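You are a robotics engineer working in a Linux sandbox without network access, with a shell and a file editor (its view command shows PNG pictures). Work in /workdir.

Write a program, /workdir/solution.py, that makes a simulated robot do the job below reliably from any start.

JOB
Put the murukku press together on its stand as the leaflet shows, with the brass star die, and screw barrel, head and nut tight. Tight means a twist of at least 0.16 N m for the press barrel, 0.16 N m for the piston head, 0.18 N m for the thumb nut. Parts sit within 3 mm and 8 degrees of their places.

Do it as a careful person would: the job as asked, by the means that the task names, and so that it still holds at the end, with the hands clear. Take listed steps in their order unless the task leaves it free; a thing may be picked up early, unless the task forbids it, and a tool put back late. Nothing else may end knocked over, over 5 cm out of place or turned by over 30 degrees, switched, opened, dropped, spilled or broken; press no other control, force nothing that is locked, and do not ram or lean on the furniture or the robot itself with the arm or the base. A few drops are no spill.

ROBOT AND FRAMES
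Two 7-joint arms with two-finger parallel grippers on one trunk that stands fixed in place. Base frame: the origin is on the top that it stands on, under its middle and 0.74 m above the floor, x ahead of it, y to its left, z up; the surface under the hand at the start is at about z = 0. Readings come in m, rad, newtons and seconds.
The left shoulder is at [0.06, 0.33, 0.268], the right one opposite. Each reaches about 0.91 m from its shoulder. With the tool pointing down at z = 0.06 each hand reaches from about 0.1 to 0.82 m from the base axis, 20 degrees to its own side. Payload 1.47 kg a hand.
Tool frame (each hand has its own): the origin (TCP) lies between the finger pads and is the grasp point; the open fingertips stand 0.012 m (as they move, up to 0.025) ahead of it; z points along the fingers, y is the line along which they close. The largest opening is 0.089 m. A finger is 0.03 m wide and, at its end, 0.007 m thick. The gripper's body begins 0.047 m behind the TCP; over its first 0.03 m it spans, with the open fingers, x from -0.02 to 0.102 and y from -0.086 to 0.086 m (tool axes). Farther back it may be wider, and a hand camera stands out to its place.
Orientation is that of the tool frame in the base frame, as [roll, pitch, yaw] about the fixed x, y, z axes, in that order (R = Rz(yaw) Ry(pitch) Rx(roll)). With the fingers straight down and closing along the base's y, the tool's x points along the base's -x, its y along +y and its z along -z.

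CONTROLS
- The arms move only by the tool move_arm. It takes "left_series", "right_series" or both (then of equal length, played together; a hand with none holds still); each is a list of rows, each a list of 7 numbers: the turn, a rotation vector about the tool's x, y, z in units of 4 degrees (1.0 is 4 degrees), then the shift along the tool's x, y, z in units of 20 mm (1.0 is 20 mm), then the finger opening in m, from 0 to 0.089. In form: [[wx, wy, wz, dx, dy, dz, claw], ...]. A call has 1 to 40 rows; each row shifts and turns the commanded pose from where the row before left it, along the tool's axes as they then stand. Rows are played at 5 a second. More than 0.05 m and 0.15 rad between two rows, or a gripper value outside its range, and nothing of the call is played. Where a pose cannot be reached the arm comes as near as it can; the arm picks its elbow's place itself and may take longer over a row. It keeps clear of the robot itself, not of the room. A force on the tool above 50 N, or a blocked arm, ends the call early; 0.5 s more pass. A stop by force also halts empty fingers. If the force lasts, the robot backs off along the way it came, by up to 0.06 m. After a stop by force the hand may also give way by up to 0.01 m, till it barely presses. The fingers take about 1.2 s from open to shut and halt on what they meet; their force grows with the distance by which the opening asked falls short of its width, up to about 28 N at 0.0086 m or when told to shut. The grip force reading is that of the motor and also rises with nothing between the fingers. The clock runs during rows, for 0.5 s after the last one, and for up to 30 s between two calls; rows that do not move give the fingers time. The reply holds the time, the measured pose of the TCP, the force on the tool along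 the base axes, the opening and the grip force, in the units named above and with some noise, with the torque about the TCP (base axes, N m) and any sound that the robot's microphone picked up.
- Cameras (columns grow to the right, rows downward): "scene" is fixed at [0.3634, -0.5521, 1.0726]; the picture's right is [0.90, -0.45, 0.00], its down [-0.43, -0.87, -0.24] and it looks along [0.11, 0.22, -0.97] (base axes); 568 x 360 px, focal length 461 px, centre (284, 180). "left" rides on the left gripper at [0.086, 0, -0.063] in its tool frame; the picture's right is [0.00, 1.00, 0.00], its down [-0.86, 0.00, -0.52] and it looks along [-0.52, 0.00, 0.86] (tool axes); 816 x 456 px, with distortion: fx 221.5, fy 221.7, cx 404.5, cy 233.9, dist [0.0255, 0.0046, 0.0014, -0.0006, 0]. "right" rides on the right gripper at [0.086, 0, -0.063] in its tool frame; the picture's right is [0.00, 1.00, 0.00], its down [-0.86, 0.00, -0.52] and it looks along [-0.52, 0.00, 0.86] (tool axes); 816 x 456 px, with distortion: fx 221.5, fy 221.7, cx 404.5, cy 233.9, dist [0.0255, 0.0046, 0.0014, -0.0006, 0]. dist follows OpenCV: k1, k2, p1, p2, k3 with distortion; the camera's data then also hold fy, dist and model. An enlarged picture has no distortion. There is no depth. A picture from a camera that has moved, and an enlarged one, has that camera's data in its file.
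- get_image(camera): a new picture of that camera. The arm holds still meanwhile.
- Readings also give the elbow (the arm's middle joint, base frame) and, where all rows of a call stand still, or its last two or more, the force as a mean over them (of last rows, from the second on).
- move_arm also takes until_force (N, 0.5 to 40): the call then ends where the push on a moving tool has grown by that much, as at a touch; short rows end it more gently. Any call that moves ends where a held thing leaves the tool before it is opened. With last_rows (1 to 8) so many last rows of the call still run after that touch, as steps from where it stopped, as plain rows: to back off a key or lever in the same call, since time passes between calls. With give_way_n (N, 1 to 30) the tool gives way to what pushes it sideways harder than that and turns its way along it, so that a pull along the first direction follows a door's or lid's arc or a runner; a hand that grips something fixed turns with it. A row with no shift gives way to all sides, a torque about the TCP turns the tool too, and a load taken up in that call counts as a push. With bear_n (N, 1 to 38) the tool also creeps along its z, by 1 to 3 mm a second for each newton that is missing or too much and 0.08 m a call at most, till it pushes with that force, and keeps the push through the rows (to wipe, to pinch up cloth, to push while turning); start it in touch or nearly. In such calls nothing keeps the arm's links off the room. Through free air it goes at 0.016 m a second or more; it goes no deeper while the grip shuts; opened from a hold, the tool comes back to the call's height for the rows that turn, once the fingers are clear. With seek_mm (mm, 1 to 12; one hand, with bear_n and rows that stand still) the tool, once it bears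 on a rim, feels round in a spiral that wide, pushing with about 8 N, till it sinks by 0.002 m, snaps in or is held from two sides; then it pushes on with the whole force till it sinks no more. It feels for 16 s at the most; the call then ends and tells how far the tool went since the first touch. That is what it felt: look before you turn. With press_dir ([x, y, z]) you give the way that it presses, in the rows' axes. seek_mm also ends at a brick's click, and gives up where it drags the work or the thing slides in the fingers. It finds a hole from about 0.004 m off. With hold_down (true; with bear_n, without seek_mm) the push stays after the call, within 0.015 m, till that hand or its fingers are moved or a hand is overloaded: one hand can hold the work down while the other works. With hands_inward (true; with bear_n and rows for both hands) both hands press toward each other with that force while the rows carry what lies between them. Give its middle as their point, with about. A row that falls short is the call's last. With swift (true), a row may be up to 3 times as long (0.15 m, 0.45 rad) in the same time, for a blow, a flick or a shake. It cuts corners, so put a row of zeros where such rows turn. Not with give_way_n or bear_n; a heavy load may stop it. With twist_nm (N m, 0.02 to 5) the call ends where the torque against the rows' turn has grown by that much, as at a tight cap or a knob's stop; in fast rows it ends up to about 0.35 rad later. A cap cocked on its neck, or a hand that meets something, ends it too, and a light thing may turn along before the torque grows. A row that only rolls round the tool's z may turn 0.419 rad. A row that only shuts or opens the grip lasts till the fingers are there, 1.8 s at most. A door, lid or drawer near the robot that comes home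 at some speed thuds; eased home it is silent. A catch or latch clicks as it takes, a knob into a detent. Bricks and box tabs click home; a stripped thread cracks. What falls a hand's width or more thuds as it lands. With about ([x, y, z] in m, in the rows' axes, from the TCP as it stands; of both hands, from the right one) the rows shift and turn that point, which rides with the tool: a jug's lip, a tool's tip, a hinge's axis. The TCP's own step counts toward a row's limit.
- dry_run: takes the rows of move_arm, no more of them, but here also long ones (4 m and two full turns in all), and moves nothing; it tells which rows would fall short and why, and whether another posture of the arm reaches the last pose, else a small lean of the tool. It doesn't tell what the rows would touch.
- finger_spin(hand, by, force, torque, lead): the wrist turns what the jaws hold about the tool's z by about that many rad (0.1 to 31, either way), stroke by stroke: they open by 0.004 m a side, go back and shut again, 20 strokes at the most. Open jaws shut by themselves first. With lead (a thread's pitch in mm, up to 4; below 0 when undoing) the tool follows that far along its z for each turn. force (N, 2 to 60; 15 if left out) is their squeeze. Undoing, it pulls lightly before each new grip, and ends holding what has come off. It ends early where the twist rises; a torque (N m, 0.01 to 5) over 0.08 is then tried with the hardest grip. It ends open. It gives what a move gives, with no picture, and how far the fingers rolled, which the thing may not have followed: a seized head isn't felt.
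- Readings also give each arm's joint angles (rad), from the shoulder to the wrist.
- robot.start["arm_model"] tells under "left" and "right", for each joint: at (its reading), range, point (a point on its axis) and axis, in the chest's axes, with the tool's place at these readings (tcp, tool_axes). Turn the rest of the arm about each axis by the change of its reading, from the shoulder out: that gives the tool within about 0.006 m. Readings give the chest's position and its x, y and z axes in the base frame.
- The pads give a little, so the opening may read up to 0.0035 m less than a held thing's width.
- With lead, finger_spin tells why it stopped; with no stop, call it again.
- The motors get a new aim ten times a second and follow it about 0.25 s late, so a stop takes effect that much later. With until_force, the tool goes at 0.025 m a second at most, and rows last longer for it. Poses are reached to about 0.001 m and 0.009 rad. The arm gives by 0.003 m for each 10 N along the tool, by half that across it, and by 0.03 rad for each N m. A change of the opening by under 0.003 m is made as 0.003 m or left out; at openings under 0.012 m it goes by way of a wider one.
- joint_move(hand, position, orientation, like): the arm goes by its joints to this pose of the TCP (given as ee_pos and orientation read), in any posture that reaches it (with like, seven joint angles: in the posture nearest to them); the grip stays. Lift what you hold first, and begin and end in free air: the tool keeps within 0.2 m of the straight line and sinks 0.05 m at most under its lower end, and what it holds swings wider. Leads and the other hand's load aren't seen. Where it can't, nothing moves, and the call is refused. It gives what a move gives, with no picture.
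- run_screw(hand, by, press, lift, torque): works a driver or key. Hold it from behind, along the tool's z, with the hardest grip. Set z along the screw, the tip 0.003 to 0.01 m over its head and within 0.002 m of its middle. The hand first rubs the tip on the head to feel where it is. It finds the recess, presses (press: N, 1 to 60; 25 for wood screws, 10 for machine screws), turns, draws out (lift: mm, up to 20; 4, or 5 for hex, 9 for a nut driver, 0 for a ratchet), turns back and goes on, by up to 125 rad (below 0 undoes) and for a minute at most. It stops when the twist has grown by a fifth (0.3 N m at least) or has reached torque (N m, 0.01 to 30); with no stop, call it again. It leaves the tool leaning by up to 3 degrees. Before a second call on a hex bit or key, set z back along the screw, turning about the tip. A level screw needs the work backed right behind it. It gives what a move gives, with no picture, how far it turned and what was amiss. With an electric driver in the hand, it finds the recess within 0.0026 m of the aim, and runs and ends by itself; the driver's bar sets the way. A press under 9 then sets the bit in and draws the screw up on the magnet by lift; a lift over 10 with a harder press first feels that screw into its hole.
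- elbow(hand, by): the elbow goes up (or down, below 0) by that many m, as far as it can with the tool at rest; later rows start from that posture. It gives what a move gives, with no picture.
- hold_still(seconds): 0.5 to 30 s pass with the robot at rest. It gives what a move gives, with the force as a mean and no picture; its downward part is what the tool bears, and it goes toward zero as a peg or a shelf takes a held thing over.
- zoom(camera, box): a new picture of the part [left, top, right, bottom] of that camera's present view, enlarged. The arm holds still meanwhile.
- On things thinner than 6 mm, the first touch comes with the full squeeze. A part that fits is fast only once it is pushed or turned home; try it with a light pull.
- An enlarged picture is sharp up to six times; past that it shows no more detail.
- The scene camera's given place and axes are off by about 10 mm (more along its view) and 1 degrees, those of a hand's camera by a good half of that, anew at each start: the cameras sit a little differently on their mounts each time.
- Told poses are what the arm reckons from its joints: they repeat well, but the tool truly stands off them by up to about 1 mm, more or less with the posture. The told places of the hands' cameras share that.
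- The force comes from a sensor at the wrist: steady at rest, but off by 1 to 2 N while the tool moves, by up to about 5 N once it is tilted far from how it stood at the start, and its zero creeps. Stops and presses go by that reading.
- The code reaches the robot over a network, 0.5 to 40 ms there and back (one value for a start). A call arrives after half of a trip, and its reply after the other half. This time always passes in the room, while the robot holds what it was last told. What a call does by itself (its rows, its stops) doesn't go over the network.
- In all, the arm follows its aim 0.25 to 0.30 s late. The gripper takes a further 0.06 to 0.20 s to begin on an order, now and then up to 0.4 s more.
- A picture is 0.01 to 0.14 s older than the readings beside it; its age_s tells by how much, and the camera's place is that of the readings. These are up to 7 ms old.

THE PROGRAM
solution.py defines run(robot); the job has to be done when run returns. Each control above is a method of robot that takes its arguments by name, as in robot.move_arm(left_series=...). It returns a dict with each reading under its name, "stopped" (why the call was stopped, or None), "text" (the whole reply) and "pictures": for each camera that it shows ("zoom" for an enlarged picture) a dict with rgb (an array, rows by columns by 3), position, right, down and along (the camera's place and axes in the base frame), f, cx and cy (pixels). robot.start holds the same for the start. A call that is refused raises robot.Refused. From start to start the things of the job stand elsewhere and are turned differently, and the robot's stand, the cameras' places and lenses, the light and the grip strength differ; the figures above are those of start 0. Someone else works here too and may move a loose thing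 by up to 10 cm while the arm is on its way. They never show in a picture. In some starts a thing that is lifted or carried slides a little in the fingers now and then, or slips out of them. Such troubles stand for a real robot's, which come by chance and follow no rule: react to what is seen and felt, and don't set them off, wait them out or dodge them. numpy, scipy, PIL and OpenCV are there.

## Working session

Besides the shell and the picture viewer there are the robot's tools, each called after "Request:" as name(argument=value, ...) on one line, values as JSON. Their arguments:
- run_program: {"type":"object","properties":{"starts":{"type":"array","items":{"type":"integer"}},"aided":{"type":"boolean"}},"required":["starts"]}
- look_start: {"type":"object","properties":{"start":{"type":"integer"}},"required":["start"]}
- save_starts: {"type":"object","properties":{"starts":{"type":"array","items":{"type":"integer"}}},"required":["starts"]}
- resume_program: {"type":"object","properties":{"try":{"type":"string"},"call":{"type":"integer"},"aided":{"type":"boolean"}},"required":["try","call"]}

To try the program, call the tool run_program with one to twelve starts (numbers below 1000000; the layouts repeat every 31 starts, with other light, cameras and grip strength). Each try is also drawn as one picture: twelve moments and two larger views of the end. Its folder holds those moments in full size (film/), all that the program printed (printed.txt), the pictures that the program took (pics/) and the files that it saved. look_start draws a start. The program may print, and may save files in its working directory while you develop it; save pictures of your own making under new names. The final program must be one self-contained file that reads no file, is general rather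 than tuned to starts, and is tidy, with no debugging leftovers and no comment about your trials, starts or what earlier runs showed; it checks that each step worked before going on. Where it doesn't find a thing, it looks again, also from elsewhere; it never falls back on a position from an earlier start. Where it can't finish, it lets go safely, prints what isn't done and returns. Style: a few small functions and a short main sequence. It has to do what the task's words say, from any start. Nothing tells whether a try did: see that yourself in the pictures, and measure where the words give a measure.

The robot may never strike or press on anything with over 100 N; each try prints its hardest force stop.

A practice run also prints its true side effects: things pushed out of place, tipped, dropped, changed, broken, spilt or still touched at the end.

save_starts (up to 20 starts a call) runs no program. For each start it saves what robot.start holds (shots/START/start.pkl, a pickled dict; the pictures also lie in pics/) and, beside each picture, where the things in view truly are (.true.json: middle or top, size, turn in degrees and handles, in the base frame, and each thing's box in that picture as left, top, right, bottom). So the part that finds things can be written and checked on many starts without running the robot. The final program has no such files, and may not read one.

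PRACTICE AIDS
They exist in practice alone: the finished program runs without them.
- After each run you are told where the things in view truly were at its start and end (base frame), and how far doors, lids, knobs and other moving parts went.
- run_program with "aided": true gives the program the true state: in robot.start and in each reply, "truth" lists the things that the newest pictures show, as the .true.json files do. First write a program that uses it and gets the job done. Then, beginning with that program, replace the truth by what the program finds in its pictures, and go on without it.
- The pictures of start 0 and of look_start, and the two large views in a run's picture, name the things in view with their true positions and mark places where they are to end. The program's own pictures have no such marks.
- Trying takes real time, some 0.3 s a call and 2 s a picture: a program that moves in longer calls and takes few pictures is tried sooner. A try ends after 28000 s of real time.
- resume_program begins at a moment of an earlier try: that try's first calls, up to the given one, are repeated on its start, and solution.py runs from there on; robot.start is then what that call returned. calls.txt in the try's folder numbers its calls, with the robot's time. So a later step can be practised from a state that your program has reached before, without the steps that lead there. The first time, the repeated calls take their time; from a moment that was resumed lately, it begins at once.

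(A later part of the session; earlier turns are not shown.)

```bash
cd /workdir; cat dev/src/j_build.py; cat dev/spy.py dev/x5.py dev/lg.sh dev/sm.sh
```

```text
# ---------------------------------------------------------------- working at the press

PALM = 0.047
HOPS = np.vstack([circle(1.2 * MM * count, count=max(1, 6 * count)) for count in range(4)])

# The height of each part's foot: where it meets the press if it is off the axis, where it first rests, and at home.
HEIGHTS = {"ring": (0.022, 0.017, 0.017), "star die": (0.040, 0.0365, 0.020), "barrel": (0.033, 0.029, 0.0226),
           "head": (0.1176, 0.042, 0.035), "crank": (0.166, 0.151, 0.142), "washer": (0.166, 0.156, 0.154),
           "nut": (0.166, 0.163, 0.157)}


def sweep(world, arm, tool, opening, rise, ignoring=()):
    """The longest clockwise run of poses that a hand can take round the press, at this pose and above it."""
    axis = pose(world.axis)
    frames = [axis @ pose(axes=turn(-yaw * Z)) @ inverse(axis) @ tool for yaw in YAWS]
    points = world.obstacles(but=[arm.load, world.stack[0], *ignoring])
    out = np.linalg.norm((points - world.axis)[:, :2], axis=1)
    points, hand = points[(out > 0.032) & (out < 0.35)], gripper_boxes(opening)
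    fine = world.reaches(arm, frames) & world.reaches(arm, [shifted(frame, rise * Z) for frame in frames])
    fine = [ok and world.clearance([frame], hand, points) > 6 * MM for frame, ok in zip(frames, fine)]
    runs = [list(run) for ok, run in itertools.groupby(range(2 * len(fine)), lambda i: fine[i % len(fine)]) if ok]
    return [frames[index % len(frames)] for index in max(runs, key=len, default=[])[:len(frames) - 3]]


def builders(world):
    """The arms that can work over the stand from above; failing that, the nearer one."""
    tool = from_above(world.axis + 0.07 * Z, 0)
    able = [arm for arm in world.arms if len(sweep(world, arm, tool, 0.05, 0.19, world.located())) > 8]
    return able or [min(world.arms, key=lambda arm: np.linalg.norm(arm.chain.shoulder - world.axis))]


def middle_first(frames):
    return [frames[index] for index in sorted(range(len(frames)), key=lambda i: abs(i - len(frames) / 2 + 0.5))]


def go_over_press(world, arm, tools, rise):
    """Goes to a pose this far above the first of the tool poses that can be reached; returns that one."""
    for tool in unlike(enumerate(tools), lambda tool: tool, 8):
        if try_travel(world, arm, shifted(tool, rise * Z), [tool]):
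            return tool
    raise NoRoom(f"the {arm.side} hand cannot get over the press")


def choose_plan(world, thing, failed):
    """The arm to take a thing with, and whether that can put it straight onto the press."""
    for direct, arms in ((True, builders(world)), (False, world.arms)):
        costs = {arm: next(grasps_for(world, arm, thing, direct), [math.inf])[0] for arm in arms
                 if (arm, direct) not in failed}
        for arm in costs:
            costs[arm] += 4 * max(np.linalg.norm((place - arm.chain.shoulder)[:2]) - 0.58 for place in
                                  (thing.centre, world.axis if direct else thing.centre, arm.chain.shoulder + 0.58 * X))
        if min(costs.values(), default=math.inf) < math.inf:
            return min(costs, key=costs.get), direct
    return None, False


def fetch(world, thing, enough=None):
    """Gets a part into a hand that can put it onto the press; first sets it upright or nearer, if need be."""
    failed, seen_by = set(), None
    for _ in range(14):
        if thing.pose is None:
            search(world, thing)
        if enough and enough(thing):
            return None
        arm, direct = choose_plan(world, thing, failed)
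        if arm is None and seen_by:
            break
        arm = arm or best_viewer(world, thing.centre, 0.14)
        if direct and world.gauged_by is not arm:
            gauge_stack(world, arm)
        if seen_by is not arm:
            seen_by = arm if inspect(world, arm, thing) else None
            if seen_by is None and thing.pose is not None:
                failed.add((arm, direct))
        elif not pick(world, arm, thing, direct):
            failed.add((arm, direct))
        elif direct:
            return arm
        else:
            put_down(world, arm)
            failed, seen_by = set(), None
    raise Trouble(f"the {thing.name} is out of reach")


def stand_up(world, thing):
    """Sets a lying part on its end before it can roll away."""
    fetch(world, thing, enough=lambda part: abs(part.pose[2, 2]) > 0.9)


def check_press(world, arm):
    """Makes sure, just before a part goes down, that the press is where it was measured."""
    thing = arm.load
    thing.pose = arm.pose @ arm.grasp.hold
    stand = world.stack[0]
    frame, match = fit(stand, stand.pose, [arm.zoom(stand.centre, 0.085)], RESTING, others=world.located(but=[stand]))
    if match < 0.35 or gap(frame, stand.pose) > 3.5 * MM:
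        world.gauged_by = None
        raise Trouble("the stand has been moved")


def carry_to_press(world, thing, order=middle_first):
    """Fetches a part and holds it upright just over the press; gives the arm and the part's pose at first rest."""
    arm, (rim, rest, _) = fetch(world, thing), HEIGHTS[thing.name]
    rise = rim - rest + 0.02
    tools = sweep(world, arm, pose(world.axis + rest * Z) @ inverse(arm.grasp.hold), arm.grasp.opening, rise)
    frame = go_over_press(world, arm, order(tools), rise) @ arm.grasp.hold
    check_press(world, arm)
    look_in_hand(arm)
    arm.go(shifted(frame, rise * Z) @ inverse(arm.grasp.hold))
    return arm, frame


def foot_height(arm):
    return (arm.pose @ arm.grasp.hold)[2, 3]


def touch_rim(arm, frame):
    """Learns how high the load sits in the fingers by setting it on the rim, just beside its place."""
    rim, rest, _ = HEIGHTS[arm.load.name]
    tool = shifted(frame, (rim - rest) * Z + 0.005 * arm.aim[:3, 1]) @ inverse(arm.grasp.hold)
    arm.go(shifted(tool, 0.02 * Z))
    touched = arm.feel(shifted(tool, -0.008 * Z), 3)
    sag = foot_height(arm) - rim
    if not touched or abs(sag) > 8 * MM:
        raise Trouble(f"the {arm.load.name} sits askew in the fingers")
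    arm.grasp.hold = inverse(arm.pose) @ shifted(arm.pose @ arm.grasp.hold, -sag * Z)


def seat(arm, frame):
    """Lowers the load to its first rest, hopping round that place for as long as it stands on the rim."""
    rim, rest, home = HEIGHTS[arm.load.name]
    touch_rim(arm, frame)
    tool = frame @ inverse(arm.grasp.hold)
    for hop in HOPS:
        raised = shifted(arm.aim, 3 * MM * Z)
        arm.go(raised, shifted(tool, hop + (raised[2, 3] - tool[2, 3]) * Z))
        arm.feel(shifted(tool, hop + (max(home, rest - 0.01) - rest - 0.004) * Z), 3)
        if not arm.holds(arm.grasp.width):
            raise Trouble(f"the {arm.load.name} has slipped")
        if foot_height(arm) < rest + min(3 * MM, (rim - rest) / 2):
            return
    raise Trouble(f"the {arm.load.name} does not go into its place")


def leave_on_press(world, arm):
    thing = arm.load
    let_go(arm)
    thing.pose = pose(world.axis + HEIGHTS[thing.name][2] * Z, turn(bearing(thing.pose[:3, 0]) * Z))
    thing.turns = 0.0
    world.stack.append(thing)


def mount(world, thing):
    """Puts a part onto the press and lets go of it."""
    arm, frame = carry_to_press(world, thing)
    seat(arm, frame)
    leave_on_press(world, arm)


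def feel_top(world, expected):
    """The height at which the shut fingertips touch the press on its axis."""
    arm = world.gauged_by
    arm.claw, tip = SHUT, finger_tip(SHUT)
    tools = sweep(world, arm, from_above(world.axis + (expected + tip) * Z, 0), SHUT, 0.03)
    tool = go_over_press(world, arm, sorted(tools, key=arm.off), 0.03)
    arm.go(shifted(tool, 0.017 * Z))
    arm.feel(shifted(tool, -0.008 * Z), 3)
    height = arm.pose[2, 3] - tip
    arm.go(shifted(tool, 0.04 * Z), stride=0.02)
    return height


def drop_die(world, die):
    """Lets the die fall into the ring from the ring's rim, and feels whether it lies flat in there."""
    if die not in world.stack:
        arm, frame = carry_to_press(world, die)
        arm.feel(shifted(frame, -0.006 * Z) @ inverse(arm.grasp.hold), 3)
        leave_on_press(world, arm)
    above = feel_top(world, die.top) - die.top
    if above < -3 * MM:
        world.take_off(die)
    if abs(above) > 3 * MM:
        raise Trouble("the die does not lie in the ring")


def key_crank(world, crank):
    """Sets the crank on the square and turns it, bearing lightly, till it drops home."""
    def knob_away(tools):
        arm = world.gauged_by
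        helper = unit((world.other(arm).chain.shoulder - world.axis) * (1, 1, 0))
        return sorted(tools[:-7] or tools[:1], key=lambda tool: (tool @ arm.grasp.hold)[:3, 0] @ turn(0.8 * Z) @ helper)
    arm, frame = carry_to_press(world, crank, knob_away)
    seat(arm, frame)
    for angle in (1.75, -1.75, 1.75):
        if foot_height(arm) > HEIGHTS["crank"][2] + 3 * MM:
            arm.roll(angle, 0.05, wait=3, bear_n=4, twist_nm=0.06)
            arm.roll(0, wait=10, bear_n=6)
    if foot_height(arm) > HEIGHTS["crank"][2] + 3 * MM:
        raise Trouble("the crank does not drop onto the square")
    leave_on_press(world, arm)


# ---------------------------------------------------------------- screwing

PITCHES = {"barrel": 2 * MM, "head": 2 * MM, "nut": MM}


def come_to_turn(world, height, opening, rise):
    """Brings the hand over the press, wound back for a stroke; gives the arm, its pose lower down, and the stroke."""
    arm, step = world.gauged_by, YAWS[1]
    arm.claw = opening
    tools = sweep(world, arm, from_above(world.axis + height * Z, 0), opening, rise)
    start = go_over_press(world, arm, middle_first(tools), rise)
    here = next(index for index, tool in enumerate(tools) if tool is start)
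    back, ahead = (next((count for count in range(len(way), 0, -2) if arm.can_go([start] + way[:count])), 0)
                   for way in (tools[:here][::-1], tools[here + 1:]))
    if back + ahead < 2:
        raise NoRoom(f"the {arm.side} hand has no room to turn")
    arm.roll(-back * step, wait=1)
    return arm, tools[here - back], (back + ahead) * step


def wind_back(arm, start, opening):
    """Opens the fingers and rolls them back to the pose at which a stroke starts."""
    arm.grip(opening)
    angle = (bearing(start[:3, 0]) - bearing(arm.aim[:3, 0]) + 0.1) % (2 * math.pi) - 0.1
    arm.go(start @ pose(axes=turn(angle * Z)))
    arm.roll(-angle, wait=1)


def run_down(world, thing):
    """Turns a part down its thread, stroke by stroke, till it bottoms."""
    (_, rest, home), (_, waist, width, depth) = HEIGHTS[thing.name], thing.waists[0]
    pitch, opening = PITCHES[thing.name], width + 0.012
    arm, start, stroke = come_to_turn(world, rest + waist - depth + finger_tip(width), opening, 0.04)
    if arm.feel(start, 6, 3 * MM):
        raise Trouble(f"the fingers do not get round the {thing.name}")
    stops, most = 0, thing.turns + (rest - home) / pitch + 3
    while stops < 2 and thing.turns < most:
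        if not arm.shut_on(width):
            world.take_off(thing)
            raise Trouble(f"the {thing.name} is not on the press")
        before = bearing(arm.pose[:3, 0])
        stopped = arm.roll(stroke, 0.16, wait=3, bear_n=4, twist_nm=0.08)
        angle = (before - bearing(arm.pose[:3, 0]) + 0.1) % (2 * math.pi) - 0.1
        thing.turns, stops = thing.turns + angle / (2 * math.pi), stops + 1 if stopped else 0
        wind_back(arm, shifted(start, -min(thing.turns * pitch, rest - home) * Z), opening)
    arm.go(shifted(arm.aim, 0.04 * Z), stride=0.02)


def twist_home(arm, start, stroke, opening, angle, twist, **options):
    """Turns on, by this angle at the most, till the twist has been met twice; tells whether it has."""
    met = 0
    for _ in range(math.ceil(angle / min(stroke, 1.5)) + 2):
        arm.grip(SHUT)
        if options:
            arm.roll(0, wait=10, **options)
        met += arm.roll(min(stroke, 1.5), 0.04, wait=2, twist_nm=twist, **options)
        wind_back(arm, start, opening)
        if met == 2:
            break
    return met == 2


def check_thread(world, thing, top):
    """Makes sure that a part is all the way down, and that it was its thread that took it there."""
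    if top > thing.top + 2.5 * MM:
        raise Trouble(f"the {thing.name} does not run down its thread")
    if thing.turns < 1.5:
        world.stack.remove(thing)
        if thing.name == "barrel":
            thing.pose = thing.flipped()
        raise Trouble(f"the thread of the {thing.name} has not taken")


def tighten_under_palm(world, thing):
    """Tightens a part while the palm bears on it, so that the ring cannot turn on the stand."""
    opening = thing.waists[0][2] + 0.008
    arm, start, stroke = come_to_turn(world, thing.top - PALM, opening, 0.08)
    arm.feel(shifted(start, 0.012 * Z), 6, 3 * MM)
    arm.feel(shifted(start, -0.005 * Z), 3)
    start = shifted(start, (arm.pose[2, 3] - start[2, 3] + MM) * Z)
    try:
        check_thread(world, thing, arm.pose[2, 3] + PALM)
        return any(twist_home(arm, start, stroke, opening, 2.5, 0.24, bear_n=push) for push in (14, 22))
    finally:
        arm.grip(opening)
        arm.go(shifted(arm.aim, 0.08 * Z), stride=0.02)


def screw_on(world, thing):
    """Puts a threaded part onto the press, runs it down and tightens it."""
    if thing not in world.stack:
        mount(world, thing)
    if world.gauged_by is None:
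        gauge_stack(world, builders(world)[0])
    run_down(world, thing)
    if not (tighten_nut if thing.name == "nut" else tighten_under_palm)(world, thing):
        raise Trouble(f"the {thing.name} does not come tight")


def blocking_poses(world, helper):
    """Poses in which shut fingers stand in the path of the crank's knob, each with the knob's way to them."""
    builder, knob, options = world.other(helper), bearing(world.things["crank"].pose[:3, 0]), []
    for yaw, pitch in itertools.product(YAWS, np.radians((-80, -65, -50, 65, 80))):
        axes = turn(yaw * Z) @ turn(pitch * Y) @ DOWN
        out = -unit(axes[:, 2] * (1, 1, 0))
        tool = pose(world.axis + 0.053 * out + 0.165 * Z - finger_tip(SHUT) * axes[:, 2], axes)
        way = (knob - bearing(out)) % math.tau
        crowding = 1 + out @ unit((builder.chain.shoulder - world.axis) * (1, 1, 0))
        options.append((tool, way, 0.08 * way + 0.5 * crowding + abs(abs(pitch) - 1.2) + 0.3 * (pitch > 0)))
    options = list(itertools.compress(options, reachable(world, helper, [option[0] for option in options])))
    points, hand = world.obstacles(), gripper_boxes(SHUT)

    def extra(option):
        return 0 if world.clearance([backed(option[0], back) for back in (0, 0.03, STANDOFF)], hand, points) > 0.01 else None
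    return unlike(best_first(options, [option[2] for option in options], extra), lambda option: option[0], 8)


def stop_steadying(world, helper):
    helper.steadying = False
    make_way(world, helper, helper.aim)
    helper.go(backed(helper.aim, STANDOFF), stride=0.015)


def tighten_nut(world, nut):
    """Tightens the nut while the other hand blocks the crank, so that the press cannot turn along."""
    check_thread(world, nut, feel_top(world, nut.top))
    (_, waist, width, depth), helper = nut.waists[0], world.other(world.gauged_by)
    height, opening = nut.pose[2, 3] + waist - depth + finger_tip(width), width + 0.012
    gauge_stack(world, world.gauged_by)
    for tool, way, _ in blocking_poses(world, helper):
        helper.claw = SHUT
        if try_travel(world, helper, backed(tool, STANDOFF), [tool]):
            helper.steadying = True
            try:
                if helper.feel(tool, 3, 3 * MM):
                    continue
                arm, start, stroke = come_to_turn(world, height, opening, 0.04)
                tight = not arm.feel(start, 6, 3 * MM) and any(
                    twist_home(arm, start, stroke, opening, way + 1.5, twist) for twist in (0.25, 0.21))
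                arm.go(shifted(arm.aim, 0.04 * Z), stride=0.02)
                return tight
            except NoRoom:
                continue
            finally:
                stop_steadying(world, helper)
    return False


# ---- development harness
import builtins, time as _time, pickle as _pickle
np.set_printoptions(precision=4, suppress=True, linewidth=200)
_log = open('log.txt', 'w')
def log(*a):
    builtins.print(*a, file=_log); _log.flush()
def print(*a):
    log('PRINT', *a)
    if not str(a[0]).startswith('Setback'): builtins.print(*a)
NAMES = {'stand':'press stand','ring':'die ring','star die':'star die','barrel':'press barrel','head':'piston head','crank':'crank','washer':'washer','nut':'thumb nut','steel die':'sev die','copper die':'ribbon die','leaflet':'murukku press leaflet'}
TRUTH = {}
class Spy:
    def __init__(s, robot):
        s._r, s.start, s.Refused, s.n = robot, robot.start, robot.Refused, 0
        s.pics = 0; s.last = 'right'
        for t in robot.start.get('truth', []): TRUTH[t['name']] = t
    def __getattr__(s, name):
        def call(**k):
            t0 = _time.time(); s.n += 1
            try: r = getattr(s._r, name)(**k)
            except s._r.Refused as e:
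                log('  #%d %s REFUSED %s' % (s.n, name, e)); raise
            for t in r.get('truth', []): TRUTH[t['name']] = t
            side = k.get('hand') or k.get('camera') or ('left' if 'left_series' in k else 'right' if 'right_series' in k else None)
            opts = {a.replace('left_series', 'n').replace('right_series', 'n'): (len(b) if 'series' in a else np.round(b, 4).tolist() if isinstance(b, (float, list)) else b) for a, b in k.items() if a not in ('hand', 'camera')}
            extra = [l for l in r['text'].split('\n') if l and not l.startswith(('left_', 'right_', 'chest', 'time', 'truth'))]
            if name in ('zoom', 'get_image'):
                s.pics += 1; log('  #%d %s %s pic%d' % (s.n, name, side, s.pics))
            elif name == 'dry_run':
                if 'would fall short' in r['text']: log('  #%d dry %s %.300s' % (s.n, side, r['text'].replace('\n', ' ')))
            else:
                side = side or getattr(s, 'last', 'right'); s.last = side
                o = r[side + '_orientation']; R = Rotation.from_euler('xyz', o).as_matrix()
                log('  #%d %s %s %s t=%.0f p=%s tilt=%.1f yaw=%.0f f=%s tq=%s w=%.4f g=%.0f q=%s %s' % (s.n, name[:6], side[0], opts, r['time'], np.array(r[side + '_ee_pos']), np.degrees(np.arccos(min(1, -R[2, 2]))), np.degrees(np.arctan2(-R[1, 1] * 0 - R[0, 1], R[1, 1])), np.round(r[side + '_ft_force'], 1), np.round(r[side + '_torque'], 2), r[side + '_gripper_width'], r[side + '_gripper_force'], np.round(r[side + '_joint angles'], 1), ' | '.join(e for e in extra if 'joints allow' not in e).replace('the force on the tool changed by as much as was asked','FORCE')[:700]))
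            return r
        return call
def tell(*names):
    for n in names:
        t = TRUTH.get(NAMES.get(n, n))
        if t: log('   TRUTH', n, t['centre'], 'yaw', t['yaw'], 'tilt', t['tilt'], t['foot_top_z'], {k: v for k, v in t.items() if k not in ('name', 'centre', 'yaw', 'tilt', 'foot_top_z', 'size', 'box')} or '')

SHOTS = []; TAG = ['']
def _wrap(name):
    plain = getattr(Arm, name)
    def call(self, *a):
        view = plain(self, *a)
        SHOTS.append(dict(n=self.robot.n, kind='zoom' if name == 'zoom' else self.side, side=self.side, tag=TAG[0], pose=self.pose, width=self.width, args=a[:2], error=self.eye.error,
                          load=self.load and self.load.name, hold=self.grasp and self.grasp.hold, truth={k: dict(v) for k, v in TRUTH.items()}))
        _pickle.dump(SHOTS, open('shots.pkl', 'wb'))
        return view
    setattr(Arm, name, call)
_wrap('zoom'); _wrap('look')
def tagged(*names):
    for name in names:
        def wrapper(*a, _f=globals()[name], _n=name, **k):
            old = TAG[0]; TAG[0] = ' '.join([_n] + [x.name for x in a if isinstance(x, Thing)]); log('>', TAG[0], *[x.side for x in a if isinstance(x, Arm)])
            try: return _f(*a, **k)
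            except Trouble as e: log('< TROUBLE in', TAG[0], ':', e); raise
            finally: TAG[0] = old
        globals()[name] = wrapper

import copy as _copy, os as _os, traceback as _tb
RESUME = None
def _truth(thing):
    t = TRUTH.get(NAMES.get(thing.name, ''))
    return 'true %s tilt %s yaw %s' % (t['centre'], t['tilt'], t['yaw']) if t else ''
def _after(name, show):
    f = globals()[name]
    def w(*a, **k):
        r = f(*a, **k); log('  =', name, show(r, *a)); return r
    globals()[name] = w
def _where(thing): return 'lost' if thing.pose is None else '%s tilt %.1f' % (thing.centre, tilt_of(thing.pose))
_after('identify', lambda r, w, t, *a: '%s %s %s %s' % (t.name, r, _where(t), _truth(t)))
_after('inspect', lambda r, w, a, t: '%s %s %s %s' % (t.name, r, _where(t), _truth(t)))
_after('gauge_stack', lambda r, w, a: '%s stand %s %s | %s' % (w.axis, w.stack[0].pose[:2, 3], _truth(w.stack[0]), _truth(w.stack[-1])))
_after('choose_plan', lambda r, w, t, f: '%s %s %s' % (t.name, r[0] and r[0].side, r[1]))
_after('look_in_hand', lambda r, a: '%s %s slid %s %s %s' % (a.load.name, r, change(a.load.pose, a.pose @ a.grasp.hold), apply(a.pose @ a.grasp.hold, a.load.middle), _truth(a.load)))
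_after('feel_top', lambda r, w, e: '%.4f expected %.4f' % (r, e))
_after('foot_height', lambda r, a: '%.4f' % r)
_after('fit_mounting', lambda r, e, *a: '%.2f %s' % (r, change(np.eye(4), e.error)))
_fit = fit
def fit(thing, start, views, *a, **k):
    r = _fit(thing, start, views, *a, **k)
    import sys
    who = sys._getframe(1).f_code.co_name
    if who in ('last_look', 'look_in_hand', 'check_press', 'fit_stack'): log('    fit', who, thing.name, '%.2f' % r[1], change(start, r[0]))
    return r
tagged('survey', 'calibrate', 'inspect', 'search', 'gauge_stack', 'pick', 'put_down', 'look_in_hand', 'check_press', 'last_look', 'seat', 'feel_top', 'run_down', 'tighten_under_palm', 'tighten_nut', 'stop_steadying', 'recover', 'withdraw')
def _state(world):
    return dict(things={n: (t.pose, t.missed_at) for n, t in world.things.items()}, stack=[t.name for t in world.stack], gauged=world.gauged_by and world.gauged_by.side,
                boards=[b.pose for b in world.boards], leaflet=world.leaflet.pose, walls=world.walls, bare=world.bare, truth=TRUTH,
                arms=[dict(aim=a.aim, claw=a.claw, posts=a.posts, eye=vars(a.eye)) for a in world.arms])
def _restore(world, s):
    for n, (p, m) in s['things'].items(): world.things[n].pose, world.things[n].missed_at = p, m
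    world.stack = [world.things[n] for n in s['stack']]; world.gauged_by = next((a for a in world.arms if a.side == s['gauged']), None)
    for b, p in zip(world.boards, s['boards']): b.pose = p
    world.leaflet.pose, world.walls, world.bare = s['leaflet'], s['walls'], s['bare']; TRUTH.update(s['truth'])
    for a, d in zip(world.arms, s['arms']): a.aim, a.claw, a.posts = d['aim'], d['claw'], d['posts']; vars(a.eye).update(d['eye'])
_persist, _run, CK = persist, run, {}
def persist(world, action, *a, **k):
    robot = world.arms[0].robot
    if action is stand_up: CK[-1] = (robot.n, _copy.deepcopy(_state(world))); _pickle.dump(CK, open('ck.pkl', 'wb')); log('==== STEP -1 call', robot.n)
    elif action.__name__ != 'wrapper' and a and isinstance(a[0], Thing):
        step = [i for i, s in enumerate(STEPS) if s[0] is action and s[1] == a[0].name][0]
        log('==== STEP', step, STEPS[step][2], 'call', robot.n, 'real %.0f cpu %.0f' % (_time.time() - T0, _time.process_time()))
        CK[step] = (robot.n, _copy.deepcopy(_state(world))); _pickle.dump(CK, open('ck.pkl', 'wb'))
    return _persist(world, action, *a, **k)
def run(robot):
    global T0
    T0 = _time.time(); robot = Spy(robot)
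    try:
        if not RESUME:
            _pickle.dump({k: v for k, v in robot.start.items()}, open('start.pkl', 'wb')); _run(robot)
        else:
            d, first, last = RESUME; robot.n, s = _pickle.load(open(d + '/ck.pkl', 'rb'))[first]
            robot.start = _pickle.load(open(d + '/start.pkl', 'rb')); _pickle.dump(robot.start, open('start.pkl', 'wb'))
            world = World(robot); r = robot.hold_still(seconds=0.5)
            for a in world.arms: a.read(r)
            _restore(world, s)
            if first < 0: persist(world, stand_up, world.things['barrel'], tries=3); first = 0
            for action, name, _ in STEPS[first:last]:
                if not persist(world, action, world.things[name]): print('FAILED', name); break
            else:
                if last >= len(STEPS): persist(world, withdraw, tries=2)
    except Exception:
        log(_tb.format_exc()); builtins.print(_tb.format_exc()[-600:])
    log('END real %.0f cpu %.0f' % (_time.time() - T0, _time.process_time()))
#!/bin/bash
# usage: lg.sh run [from-pattern] [to-pattern] [width] ; full call lines
sed -n "/${2:-.}/,/${3:-^END}/p" /workdir/runs/$1/log.txt | sed 's/ q=\[[^]]*\]//; s/; the commanded pose.*//; s/move_a /mv /; s/  */ /g; s/{.n.: /{/; s/stopped in row \([0-9]*\) ([a-z]* hand):/row\1/; s/ tilt=0.[0-9]//; s/\[ /[/g' | tr -d "'" | grep -v -e ' zoom ' -e ' get_image ' | cut -c1-${4:-220}
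#!/bin/bash
# usage: sm.sh run [from] [to] [width]; summary lines only
/workdir/dev/lg.sh "$1" "$2" "$3" ${4:-170} | grep -v -e '^ #' -e '^> '
```

```bash
cd /workdir; dev/lg.sh 032_start1 "STEP 6" "END" 200 | head -70
```

```text
==== STEP 6 nut screwed on call 418 real 1181 cpu 111
 = choose_plan nut left False
> inspect nut left
> calibrate left
 #420 mv l {14} t=841 p=[0.1211 -0.1619 0.14 ] yaw=150 f=[0.2 -0.8 0.4] tq=[0.11 0.03 -0.01] w=0.0888 g=0 
 #423 mv l {32} t=849 p=[0.1195 -0.1611 0.1399] yaw=0 f=[0.1 -0.7 -0.1] tq=[0.08 0.01 -0.01] w=0.0888 g=0 
 #424 mv l {1} t=850 p=[0.1219 -0.1629 0.1396] yaw=0 f=[-0.1 -0.7 0. ] tq=[0.1 -0.02 -0.02] w=0.0888 g=0 
 #425 mv l {1} t=851 p=[0.1208 -0.1617 0.1404] yaw=0 f=[0.1 -0.7 0.1] tq=[0.11 0. -0.01] w=0.0888 g=0 
 = inspect nut True [0.1203 -0.1615 0.0141] tilt 60.4 true [0.119, -0.163, 0.013] tilt 60 yaw -55.0
 = choose_plan nut left False
> pick nut left
 #428 mv l {10} t=858 p=[0.118 -0.1516 0.1052] tilt=10.9 yaw=45 f=[0.1 -0.8 0.2] tq=[0.11 0.01 -0.01] w=0.0421 g=0 
> last_look nut left
 fit last_look nut 1.00 [-0.0003 0.0004 0. -0. 0. 0.0277]
 #430 mv l {1} t=858 p=[0.1163 -0.1572 0.0765] tilt=10.9 yaw=45 f=[0. -0.9 0.4] tq=[0.14 0. -0.02] w=0.0421 g=0 
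 #431 mv l {14, until_force: 6} t=862 p=[0.1139 -0.1648 0.036 ] tilt=10.9 yaw=45 f=[0.1 -0.5 0.3] tq=[0.07 0.01 -0.02] w=0.0421 g=0 
 #432 mv l {1} t=863 p=[0.114 -0.1648 0.0362] tilt=10.9 yaw=45 f=[0.2 -0.7 0.3] tq=[0.09 0.02 -0.02] w=0.0276 g=28 
 #433 mv l {4} t=864 p=[0.1133 -0.1645 0.0757] tilt=11.0 yaw=45 f=[0.1 -0.5 -0.3] tq=[0.07 0.02 -0.03] w=0.0000 g=9 row4 the held thing left the tool
< TROUBLE in pick nut : the left arm was stopped: row4 the held thing left the tool
PRINT Setback: the left arm was stopped: row4 the held thing left the tool
> recover
 #434 mv l {1} t=865 p=[0.1134 -0.1645 0.0761] tilt=11.0 yaw=45 f=[0.1 -0.8 0. ] tq=[0.12 0.01 -0.03] w=0.0000 g=20 
 #435 mv l {1} t=866 p=[0.1134 -0.1645 0.076 ] tilt=11.0 yaw=45 f=[0.1 -0.8 0. ] tq=[0.12 0. -0.03] w=0.0421 g=0 
 #436 mv l {5} t=868 p=[0.1161 -0.1544 0.1296] tilt=11.0 yaw=45 f=[0.2 -0.9 0.2] tq=[0.13 0.02 -0.02] w=0.0421 g=0 left hand out of reach, approached as far as the arm can: row 5 (row 5: the arm would
 #437 mv l {2} t=869 p=[0.1161 -0.1544 0.1295] tilt=11.0 yaw=45 f=[0.1 -0.9 0.2] tq=[0.14 0.01 -0.02] w=0.0421 g=0 left hand out of reach, approached as far as the arm can: row 1 (row 1: the arm would
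 #438 mv l {2} t=870 p=[0.1161 -0.1544 0.1295] tilt=11.0 yaw=45 f=[0.2 -0.9 0.1] tq=[0.12 0.01 -0.02] w=0.0421 g=0 left hand out of reach, approached as far as the arm can: row 1 (row 1: the arm would
< TROUBLE in recover : the left arm fell short
PRINT Setback: the left arm fell short.
> recover
 #439 mv l {1} t=870 p=[0.1161 -0.1544 0.1295] tilt=11.0 yaw=45 f=[0.1 -0.9 0.2] tq=[0.13 0. -0.02] w=0.0421 g=0 
 #440 mv l {4} t=871 p=[0.1161 -0.1544 0.1295] tilt=11.0 yaw=45 f=[0.2 -0.8 0.1] tq=[0.11 0.01 -0.02] w=0.0421 g=0 left hand out of reach, approached as far as the arm can: row 1 (row 1: the arm would
 = choose_plan nut left False
> inspect nut left
> calibrate left
 #442 mv l {5} t=876 p=[0.1169 -0.1701 0.0916] yaw=30 f=[0.1 -0.7 -0.1] tq=[0.09 0.01 -0.01] w=0.0883 g=0 
< TROUBLE in inspect nut : the left arm fell short
PRINT Setback: the left arm fell short.
> recover
 #443 mv l {1} t=876 p=[0.1169 -0.1699 0.0916] yaw=30 f=[0.2 -0.7 -0.1] tq=[0.1 0.02 -0.01] w=0.0883 g=0 
 #444 mv l {4} t=878 p=[0.1168 -0.1708 0.1264] yaw=30 f=[0.1 -1.1 0.2] tq=[0.15 0.01 -0.02] w=0.0883 g=0 left hand out of reach, approached as far as the arm can: row 3 (row 3: the arm would meet the 
 = choose_plan nut left False
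> inspect nut left
> calibrate left
 #446 mv l {5} t=881 p=[0.1193 -0.1614 0.1242] yaw=30 f=[0.1 -0.9 -0.1] tq=[0.14 0.02 -0.01] w=0.0883 g=0 
 #447 mv l {1} t=882 p=[0.1192 -0.161 0.1322] yaw=30 f=[0. -0.7 -0.2] tq=[0.11 -0.01 -0.01] w=0.0883 g=0 left hand out of reach, approached as far as the arm can: row 1 (row 1: the arm would meet the 
 #448 mv l {1} t=882 p=[0.1192 -0.1612 0.1322] yaw=30 f=[0. -0.8 -0.2] tq=[0.12 -0.01 -0.01] w=0.0883 g=0 left hand out of reach, approached as far as the arm can: row 1 (row 1: the arm would meet the
< TROUBLE in inspect nut : the left arm fell short
PRINT Setback: the left arm fell short.
> recover
 #449 mv l {1} t=883 p=[0.1192 -0.1612 0.1322] yaw=30 f=[0.1 -0.8 -0.3] tq=[0.12 0.01 -0.01] w=0.0883 g=0 
 #450 mv l {4} t=884 p=[0.1192 -0.1612 0.1322] yaw=30 f=[0. -0.8 -0.2] tq=[0.12 -0.01 -0.01] w=0.0883 g=0 left hand out of reach, approached as far as the arm can: row 1 (row 1: the arm would meet the
 = choose_plan nut left False
> inspect nut left
> calibrate left
 #452 mv l {5} t=888 p=[0.1199 -0.1616 0.09 ] yaw=30 f=[-0.1 -0.8 0.1] tq=[0.11 -0.02 -0.01] w=0.0883 g=0 
< TROUBLE in inspect nut : the left arm fell short
PRINT Setback: the left arm fell short.
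> recover
 #453 mv l {1} t=888 p=[0.1198 -0.1615 0.0899] yaw=30 f=[0. -0.8 0.2] tq=[0.12 -0.01 -0.01] w=0.0883 g=0 
 #454 mv l {4} t=890 p=[0.1195 -0.1619 0.133 ] yaw=30 f=[-0.1 -0.7 -0.3] tq=[0.1 -0.02 -0.01] w=0.0883 g=0 left hand out of reach, approached as far as the arm can: row 4 (row 4: the arm would meet th
 = choose_plan nut left False
> inspect nut left
> calibrate left
 #456 mv l {5} t=894 p=[0.12 -0.1604 0.1325] yaw=30 f=[0.2 -0.7 -0.1] tq=[0.1 0.02 -0.01] w=0.0883 g=0 
 #457 mv l {1} t=895 p=[0.12 -0.1603 0.1326] yaw=30 f=[0.3 -0.7 -0.1] tq=[0.09 0.04 -0.01] w=0.0883 g=0 left hand out of reach, approached as far as the arm can: row 1 (row 1: the arm would meet the o
 #458 mv l {1} t=895 p=[0.12 -0.1603 0.1325] yaw=30 f=[0.2 -0.6 -0.1] tq=[0.09 0.02 -0.01] w=0.0883 g=0 left hand out of reach, approached as far as the arm can: row 1 (row 1: the arm would meet the o
< TROUBLE in inspect nut : the left arm fell short
PRINT Setback: the left arm fell short.
> recover
 #459 mv l {1} t=896 p=[0.12 -0.1603 0.1326] yaw=30 f=[0.3 -0.6 -0.2] tq=[0.09 0.04 -0.01] w=0.0883 g=0 
```

```bash
cd /workdir; dev/sm.sh 032_start4 "STEP -1" "END" 170 | head -150
```

```text
==== STEP -1 call 61
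 = choose_plan barrel left False
 = inspect barrel True [0.2987 0.4196 0.0384] tilt 89.9 true [0.297, 0.42, 0.037] tilt 90 yaw -82.0
 = choose_plan barrel left False
 fit last_look barrel 0.85 [0.0003 -0.0008 0. -0. -0. 0.0072]
 fit look_in_hand barrel 0.91 [0.0011 0.0004 -0.0041 -0.0007 -0.0717 0.0002]
 = look_in_hand barrel None slid [0.0011 -0. -0.0041 -0.0007 -0.0717 0.0002] [0.3328 0.0894 0.0836] true [0.346, 0.089, 0.088] tilt 24 yaw 175.0
==== STEP 0 ring in the stand call 82 real 327 cpu 57
 = choose_plan ring left True
 fit fit_stack stand 1.00 [0.0003 0.0006 0. -0. 0. -0.0629]
 = gauge_stack [0.1889 0.0134 -0. ] stand [0.1889 0.0134] true [0.188, 0.013, 0.011] tilt 0 yaw 161.0 | true [0.188, 0.013, 0.011] tilt 0 yaw 161.0
 = inspect ring True [0.3048 0.2219 0.02 ] tilt 0.0 true [0.304, 0.222, 0.02] tilt 0 yaw 103.0
 = choose_plan ring left True
 fit last_look ring 0.94 [-0.0005 0.0009 0. 0. 0. -0.0039]
 fit check_press stand 1.00 [-0.0002 0.0002 0. 0. -0. 0.0206]
 fit look_in_hand ring 0.88 [-0.0013 0.0022 -0.0003 0.0204 0.0342 -0.0001]
 = look_in_hand ring None slid [0. 0. 0. 0. 0. 0.] [0.189 0.013 0.0501] true [0.188, 0.013, 0.05] tilt 0 yaw 104.0
 = foot_height 0.0203
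 = foot_height 0.0188
==== STEP 1 star die in the ring call 112 real 391 cpu 64
 = choose_plan star die right True
 fit fit_stack stand 1.00 [-0.0008 -0.0005 0. -0. -0. 0.0004]
 fit fit_stack press 0.88 [-0. -0.0002 0. -0. -0. -0.0565]
 = gauge_stack [0.1881 0.0127 0. ] stand [0.1881 0.0128] true [0.188, 0.013, 0.011] tilt 0 yaw 161.0 | true [0.188, 0.013, 0.025] tilt 0 yaw 104.0
 = inspect star die True [0.2166 0.3434 0.0222] tilt 0.0 true [0.217, 0.343, 0.022] tilt 0 yaw -94.0
 = choose_plan star die right True
 fit last_look star die 1.00 [0.0005 -0.0015 0. -0. 0. -0.1428]
 fit check_press stand 1.00 [-0.0006 -0.0009 -0. 0. 0. 0.0285]
 fit look_in_hand star die 0.86 [0.0005 -0.0003 0.0027 -0.0142 0.0135 -0. ]
 = look_in_hand star die None slid [0. 0. 0. 0. 0. 0.] [0.1882 0.0127 0.0607] true [0.188, 0.013, 0.062] tilt 1 yaw -102.0
 = feel_top 0.0223 expected 0.0224
==== STEP 2 barrel screwed in call 174 real 525 cpu 84
 = choose_plan barrel right True
 = inspect barrel True [0.3657 0.0895 0.0475] tilt 0.0 true [0.365, 0.09, 0.048] tilt 0 yaw 175.0
 = choose_plan barrel right True
 fit last_look barrel 0.80 [-0.0003 -0.0002 0. 0. -0. -0.06 ]
< TROUBLE in pick barrel : the fingers have missed the barrel
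PRINT Setback: the fingers have missed the barrel.
 = choose_plan barrel right True
 = identify barrel True [0.321 0.1163 0.0475] tilt 0.0 true [0.321, 0.117, 0.048] tilt 0 yaw 175.0
 = inspect barrel True [0.321 0.1163 0.0475] tilt 0.0 true [0.321, 0.117, 0.048] tilt 0 yaw 175.0
 = choose_plan barrel right True
 fit last_look barrel 0.79 [0.0004 -0.0007 0. 0. -0. -0.0172]
 fit check_press stand 0.98 [-0.0002 -0.0004 -0. 0. 0. 0.0038]
 fit look_in_hand barrel 0.69 [0.0001 -0.0028 0.0017 -0.0199 0.0058 -0.0001]
 = look_in_hand barrel None slid [0. 0. 0. 0. 0. 0.] [0.1868 0.0132 0.1002] true [0.187, 0.013, 0.101] tilt 1 yaw -175.0
 = foot_height 0.0324
 = foot_height 0.0308
==== STEP 3 head screwed on call 270 real 759 cpu 92
 = choose_plan head right False
 = inspect head True [0.3172 -0.3043 0.0407] tilt 84.7 true [0.317, -0.304, 0.04] tilt 84 yaw 148.0
 = choose_plan head right False
 fit last_look head 0.87 [-0.0025 -0.0024 -0. -0. 0. 0.0396]
 fit look_in_hand head 1.00 [-0.0004 -0.0002 -0.0014 0.0001 -0.0193 -0.0002]
 = look_in_hand head None slid [0. 0. 0. 0. 0. 0.] [0.3346 -0.0594 0.1054] true [0.334, -0.059, 0.106] tilt 1 yaw 176.0
 = choose_plan head left True
 fit fit_stack stand 0.97 [0.0016 0.0018 -0. 0. 0. 0.0068]
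 fit fit_stack press 0.94 [0. -0.0008 0. -0. 0. -0.0384]
 = gauge_stack [0.1897 0.0137 0. ] stand [0.1897 0.0146] true [0.189, 0.014, 0.011] tilt 0 yaw 160.0 | true [0.189, 0.014, 0.07] tilt 0 yaw 157.0
 = inspect head True [0.3354 -0.0584 0.0655] tilt 0.0 true [0.334, -0.058, 0.065] tilt 0 yaw 176.0
 = choose_plan head left True
 fit last_look head 0.92 [-0.0003 0.0009 -0. 0. 0. 0.079 ]
 fit check_press stand 1.00 [0.0004 0.0002 -0. 0. 0. -0.0102]
 fit look_in_hand head 0.82 [0.0006 0.0014 0.0005 -0.0203 -0.006 -0. ]
 = look_in_hand head None slid [0. 0. 0. 0. 0. 0.] [0.1894 0.0149 0.2022] true [0.189, 0.015, 0.203] tilt 0 yaw 164.0
 = foot_height 0.1167
 = foot_height 0.0408
==== STEP 4 crank on the square call 379 real 1013 cpu 100
 = choose_plan crank left True
 = inspect crank True [0.2457 -0.1985 0.035 ] tilt 0.0 true [0.245, -0.198, 0.035] tilt 0 yaw 75.0
 = choose_plan crank left True
 fit last_look crank 0.92 [0.0006 0.0005 0. 0. 0. 0.014 ]
 fit check_press stand 0.96 [0.0008 -0.0014 -0. 0. 0. -0.0188]
 fit look_in_hand crank 0.24 [0.0014 0.0007 -0.0011 0.0041 0.0041 0. ]
 = look_in_hand crank None slid [0. 0. 0. 0. 0. 0.] [0.1742 0.0414 0.2081] true [0.169, 0.035, 0.208] tilt 1 yaw 136.0
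 = foot_height 0.1656
 = foot_height 0.1531
 = foot_height 0.1531
 = foot_height 0.1423
 = foot_height 0.1423
 = foot_height 0.1423
==== STEP 5 washer on the stud call 406 real 1058 cpu 102
 = choose_plan washer right True
 fit fit_stack stand 0.93 [-0.0001 -0.0023 -0. -0. -0. 0.0671]
 fit fit_stack press 0.89 [0.0016 0.0003 -0. -0. -0. 0.0292]
 = gauge_stack [0.1912 0.0117 0. ] stand [0.1896 0.0123] true [0.189, 0.013, 0.011] tilt 0 yaw 159.0 | true [0.199, 0.044, 0.162] tilt 7 yaw 76.0
 = inspect washer True [0.2391 -0.3398 0.0256] tilt 9.3 true [0.239, -0.34, 0.023] tilt 0 yaw -91.0
 = choose_plan washer right False
 fit last_look washer 1.00 [0.0004 -0.0004 -0. -0. 0. -0.1179]
 = look_in_hand washer None slid [0. 0. 0. 0. 0. 0.] [0.3343 -0.058 0.0435] true [0.334, -0.058, 0.041] tilt 8 yaw -95.0
 = choose_plan washer right False
 = inspect washer True [0.334 -0.0588 0.0015] tilt 0.0 true [0.333, -0.058, 0.002] tilt 0 yaw -96.0
 = choose_plan washer left True
 fit fit_stack stand 0.98 [0.0005 0.0007 -0. 0. 0. -0.0882]
 fit fit_stack press 0.88 [0.0001 -0.0008 -0. 0. 0. -0.0534]
 = gauge_stack [0.1918 0.0115 0. ] stand [0.1901 0.0129] true [0.189, 0.013, 0.011] tilt 0 yaw 159.0 | true [0.199, 0.044, 0.162] tilt 7 yaw 76.0
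 = inspect washer True [0.3344 -0.0587 0.0015] tilt 0.0 true [0.333, -0.058, 0.002] tilt 0 yaw -96.0
 = choose_plan washer left True
 fit last_look washer 1.00 [-0.0009 0.0018 -0. -0. -0. 0.0318]
PRINT Setback: the left arm was stopped: row16 the held thing left the tool
 = identify washer False lost true [0.194, 0.008, 0.164] tilt 46 yaw -131.0
 = identify washer False lost true [0.194, 0.008, 0.164] tilt 46 yaw -131.0
 = identify washer True [0.1406 0.0122 -0.001 ] tilt 45.7 true [0.194, 0.008, 0.164] tilt 46 yaw -131.0
 = choose_plan washer None False
 = inspect washer True [0.1383 0.0057 -0.0004] tilt 56.0 true [0.194, 0.008, 0.164] tilt 46 yaw -131.0
 = choose_plan washer None False
PRINT Setback: the washer is out of reach.
 = choose_plan washer None False
 = inspect washer True [0.1377 0.0048 0.0019] tilt 55.0 true [0.194, 0.008, 0.164] tilt 46 yaw -131.0
 = choose_plan washer None False
PRINT Setback: the washer is out of reach.
 = choose_plan washer None False
 = inspect washer True [0.1372 0.0043 0.0037] tilt 55.2 true [0.194, 0.008, 0.164] tilt 46 yaw -131.0
 = choose_plan washer None False
PRINT Setback: the washer is out of reach.
 = choose_plan washer None False
 = inspect washer True [0.1363 0.0046 0.0054] tilt 55.2 true [0.194, 0.008, 0.164] tilt 46 yaw -131.0
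 = choose_plan washer None False
PRINT Setback: the washer is out of reach.
 = choose_plan washer None False
 = identify washer False [0.1363 0.0046 0.0054] tilt 55.2 true [0.194, 0.008, 0.164] tilt 46 yaw -131.0
 = inspect washer False lost true [0.194, 0.008, 0.164] tilt 46 yaw -131.0
 = identify washer False lost true [0.194, 0.008, 0.164] tilt 46 yaw -131.0
 = identify washer True [-0.1763 -0.2594 0.0225] tilt 0.0 true [0.194, 0.008, 0.164] tilt 46 yaw -131.0
 = choose_plan washer right True
 fit fit_stack stand 0.98 [-0.0007 -0.0009 -0. -0. -0. 0.0426]
 fit fit_stack press 0.84 [-0.0001 0.0013 -0. 0. -0. -0.0844]
 = gauge_stack [0.1911 0.0119 0. ] stand [0.1894 0.012 ] true [0.189, 0.013, 0.011] tilt 0 yaw 159.0 | true [0.199, 0.044, 0.162] tilt 7 yaw 76.0
 = identify washer False [-0.1763 -0.2594 0.0225] tilt 0.0 true [0.194, 0.008, 0.164] tilt 46 yaw -131.0
 = inspect washer False lost true [0.194, 0.008, 0.164] tilt 46 yaw -131.0
 = identify washer False lost true [0.194, 0.008, 0.164] tilt 46 yaw -131.0
 = identify washer True [-0.0213 -0.3178 0.0315] tilt 4.9 true [0.194, 0.008, 0.164] tilt 46 yaw -131.0
 = choose_plan washer left True
 fit fit_stack stand 0.98 [0.0007 0.0009 -0. 0. 0. -0.0361]
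 fit fit_stack press 0.90 [0.0003 -0.0013 -0. -0. -0. 0.0997]
 = gauge_stack [0.1921 0.0115 0. ] stand [0.1901 0.0129] true [0.189, 0.013, 0.011] tilt 0 yaw 159.0 | true [0.199, 0.044, 0.162] tilt 7 yaw 76.0
 = identify washer False [-0.0213 -0.3178 0.0315] tilt 4.9 true [0.194, 0.008, 0.164] tilt 46 yaw -131.0
 = inspect washer False lost true [0.194, 0.008, 0.164] tilt 46 yaw -131.0
 = identify washer False lost true [0.194, 0.008, 0.164] tilt 46 yaw -131.0
 = identify washer False lost true [0.194, 0.008, 0.164] tilt 46 yaw -131.0
 = identify washer False lost true [0.194, 0.008, 0.164] tilt 46 yaw -131.0
 = identify washer False lost true [0.194, 0.008, 0.164] tilt 46 yaw -131.0
 = identify washer False lost true [0.194, 0.008, 0.164] tilt 46 yaw -131.0
 = identify washer True [0.4469 -0.058 0.0085] tilt 39.3 true [0.194, 0.008, 0.164] tilt 46 yaw -131.0
 = choose_plan washer None False
 = identify washer False [0.4469 -0.058 0.0085] tilt 39.3 true [0.194, 0.008, 0.164] tilt 46 yaw -131.0
 = inspect washer False lost true [0.194, 0.008, 0.164] tilt 46 yaw -131.0
 = identify washer False lost true [0.194, 0.008, 0.164] tilt 46 yaw -131.0
 = identify washer False lost true [0.194, 0.008, 0.164] tilt 46 yaw -131.0
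 = identify washer False lost true [0.194, 0.008, 0.164] tilt 46 yaw -131.0
```

```bash
cd /workdir; grep -n -B22 -A12 "row 16.*left the tool" runs/032_start4/log.txt | sed 's/ q=\[[^]]*\]//; s/  */ /g' | cut -c1-260 | head -60; grep -m2 "would meet" runs/032_start1/log.txt | cut -c200-600
```

```text
548- fit fit_stack stand 0.98 [ 0.0005 0.0007 -0. 0. 0. -0.0882]
549- fit fit_stack press 0.88 [ 0.0001 -0.0008 -0. 0. 0. -0.0534]
550- = gauge_stack [0.1918 0.0115 0. ] stand [0.1901 0.0129] true [0.189, 0.013, 0.011] tilt 0 yaw 159.0 | true [0.199, 0.044, 0.162] tilt 7 yaw 76.0
551-> inspect washer left
552-> calibrate left
553- #453 move_a l {'n': 10} t=891 p=[ 0.3358 -0.0586 0.1401] tilt=0.2 yaw=-15 f=[-0.4 0.7 -0.2] tq=[-0.11 -0.06 0.01] w=0.0888 g=0 
554- #454 move_a l {'n': 1} t=892 p=[ 0.3335 -0.0587 0.1402] tilt=0.2 yaw=-15 f=[-0.4 0.6 0. ] tq=[-0.09 -0.05 0.01] w=0.0888 g=0 
555- #455 zoom left pic68
556- #457 move_a l {'n': 29} t=899 p=[ 0.3336 -0.0588 0.1398] tilt=0.3 yaw=165 f=[-0.5 0.5 -0.2] tq=[-0.08 -0.07 0.02] w=0.0888 g=0 
557- #458 zoom left pic69
558- = inspect washer True [ 0.3344 -0.0587 0.0015] tilt 0.0 true [0.333, -0.058, 0.002] tilt 0 yaw -96.0
559- = choose_plan washer left True
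560-> pick washer left
561- #460 move_a l {'n': 8} t=904 p=[ 0.334 -0.0586 0.0949] tilt=0.4 yaw=132 f=[-0.3 0.6 -0.1] tq=[-0.09 -0.04 0.01] w=0.0297 g=0 
562-> last_look washer left
563- #461 zoom left pic70
564- fit last_look washer 1.00 [-0.0009 0.0018 -0. -0. -0. 0.0318]
565- #462 move_a l {'n': 1} t=904 p=[ 0.3346 -0.0588 0.0657] tilt=0.2 yaw=132 f=[-0.6 0.7 -0.2] tq=[-0.1 -0.09 0.01] w=0.0297 g=0 
566- #463 move_a l {'n': 12, 'until_force': 6} t=907 p=[ 0.3338 -0.0587 0.0307] tilt=0.2 yaw=132 f=[-0.4 0.7 0. ] tq=[-0.12 -0.04 0.02] w=0.0297 g=0 
567- #464 move_a l {'n': 21, 'until_force': 2} t=910 p=[ 0.3335 -0.0586 0.0249] tilt=0.1 yaw=132 f=[-0.3 0.6 0.1] tq=[-0.11 -0.07 0.01] w=0.0297 g=0 stopped in row 12 (left hand): FORCE; the commanded pose now lies on the row's line, as far along as the tool g
568- #465 move_a l {'n': 1} t=912 p=[ 0.3336 -0.0586 0.0252] tilt=0.2 yaw=132 f=[-0.2 0.9 0.9] tq=[-0.11 -0.06 0.01] w=0.0219 g=27 
569- #466 move_a l {'n': 5} t=913 p=[ 0.3344 -0.0589 0.0654] tilt=0.2 yaw=132 f=[-0.4 0.7 -0.2] tq=[-0.11 -0.06 0.01] w=0.0219 g=27 
570: #468 move_a l {'n': 16} t=917 p=[0.1915 0.0109 0.2123] tilt=0.1 yaw=75 f=[-0.3 0.4 -0.3] tq=[-0.07 -0.03 0.02] w=0.0000 g=21 stopped in row 16 (left hand): the held thing left the tool; the commanded pose is now the measured one
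571:PRINT Setback: the left arm was stopped: stopped in row 16 (left hand): the held thing left the tool; the commanded pose is now the measured one.
572-> recover
573- #469 move_a l {'n': 1} t=918 p=[0.1914 0.0109 0.2122] tilt=0.1 yaw=75 f=[-0.3 0.5 -0.3] tq=[-0.08 -0.04 0.01] w=0.0000 g=22 
574- #470 move_a l {'n': 1} t=919 p=[0.1914 0.0109 0.2122] tilt=0.1 yaw=75 f=[-0.3 0.5 -0.1] tq=[-0.08 -0.04 0.01] w=0.0300 g=0 
575- #471 move_a l {'n': 5} t=921 p=[0.191 0.0117 0.2824] tilt=0.1 yaw=75 f=[-0.3 0.7 -0.2] tq=[-0.11 -0.04 0.01] w=0.0300 g=0 
576-> search washer
577- #473 move_a l {'n': 6} t=924 p=[ 0.1403 -0.076 0.27 ] tilt=0.1 yaw=60 f=[-0.2 0.6 -0.1] tq=[-0.1 -0.02 0.01] w=0.0888 g=0 
578- #474 zoom left pic71
579- #476 move_a l {'n': 29} t=931 p=[0.1914 0.0111 0.2706] tilt=0.1 yaw=-120 f=[-0.5 0.5 -0.3] tq=[-0.07 -0.06 0.01] w=0.0888 g=0 
580- #477 zoom left pic72
581- = identify washer False lost true [0.194, 0.008, 0.164] tilt 46 yaw -131.0
582- #479 move_a l {'n': 6} t=935 p=[0.3254 0.0075 0.2703] tilt=0.2 yaw=-105 f=[-0.3 0.4 -0.3] tq=[-0.08 -0.04 0.01] w=0.0888 g=0 
583- #480 zoom left pic73
urned by [-0.244, 0.07, 0.0] rad about the base axes)
tool turned by [-0.244, 0.07, 0.0] rad about the base axes)
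```

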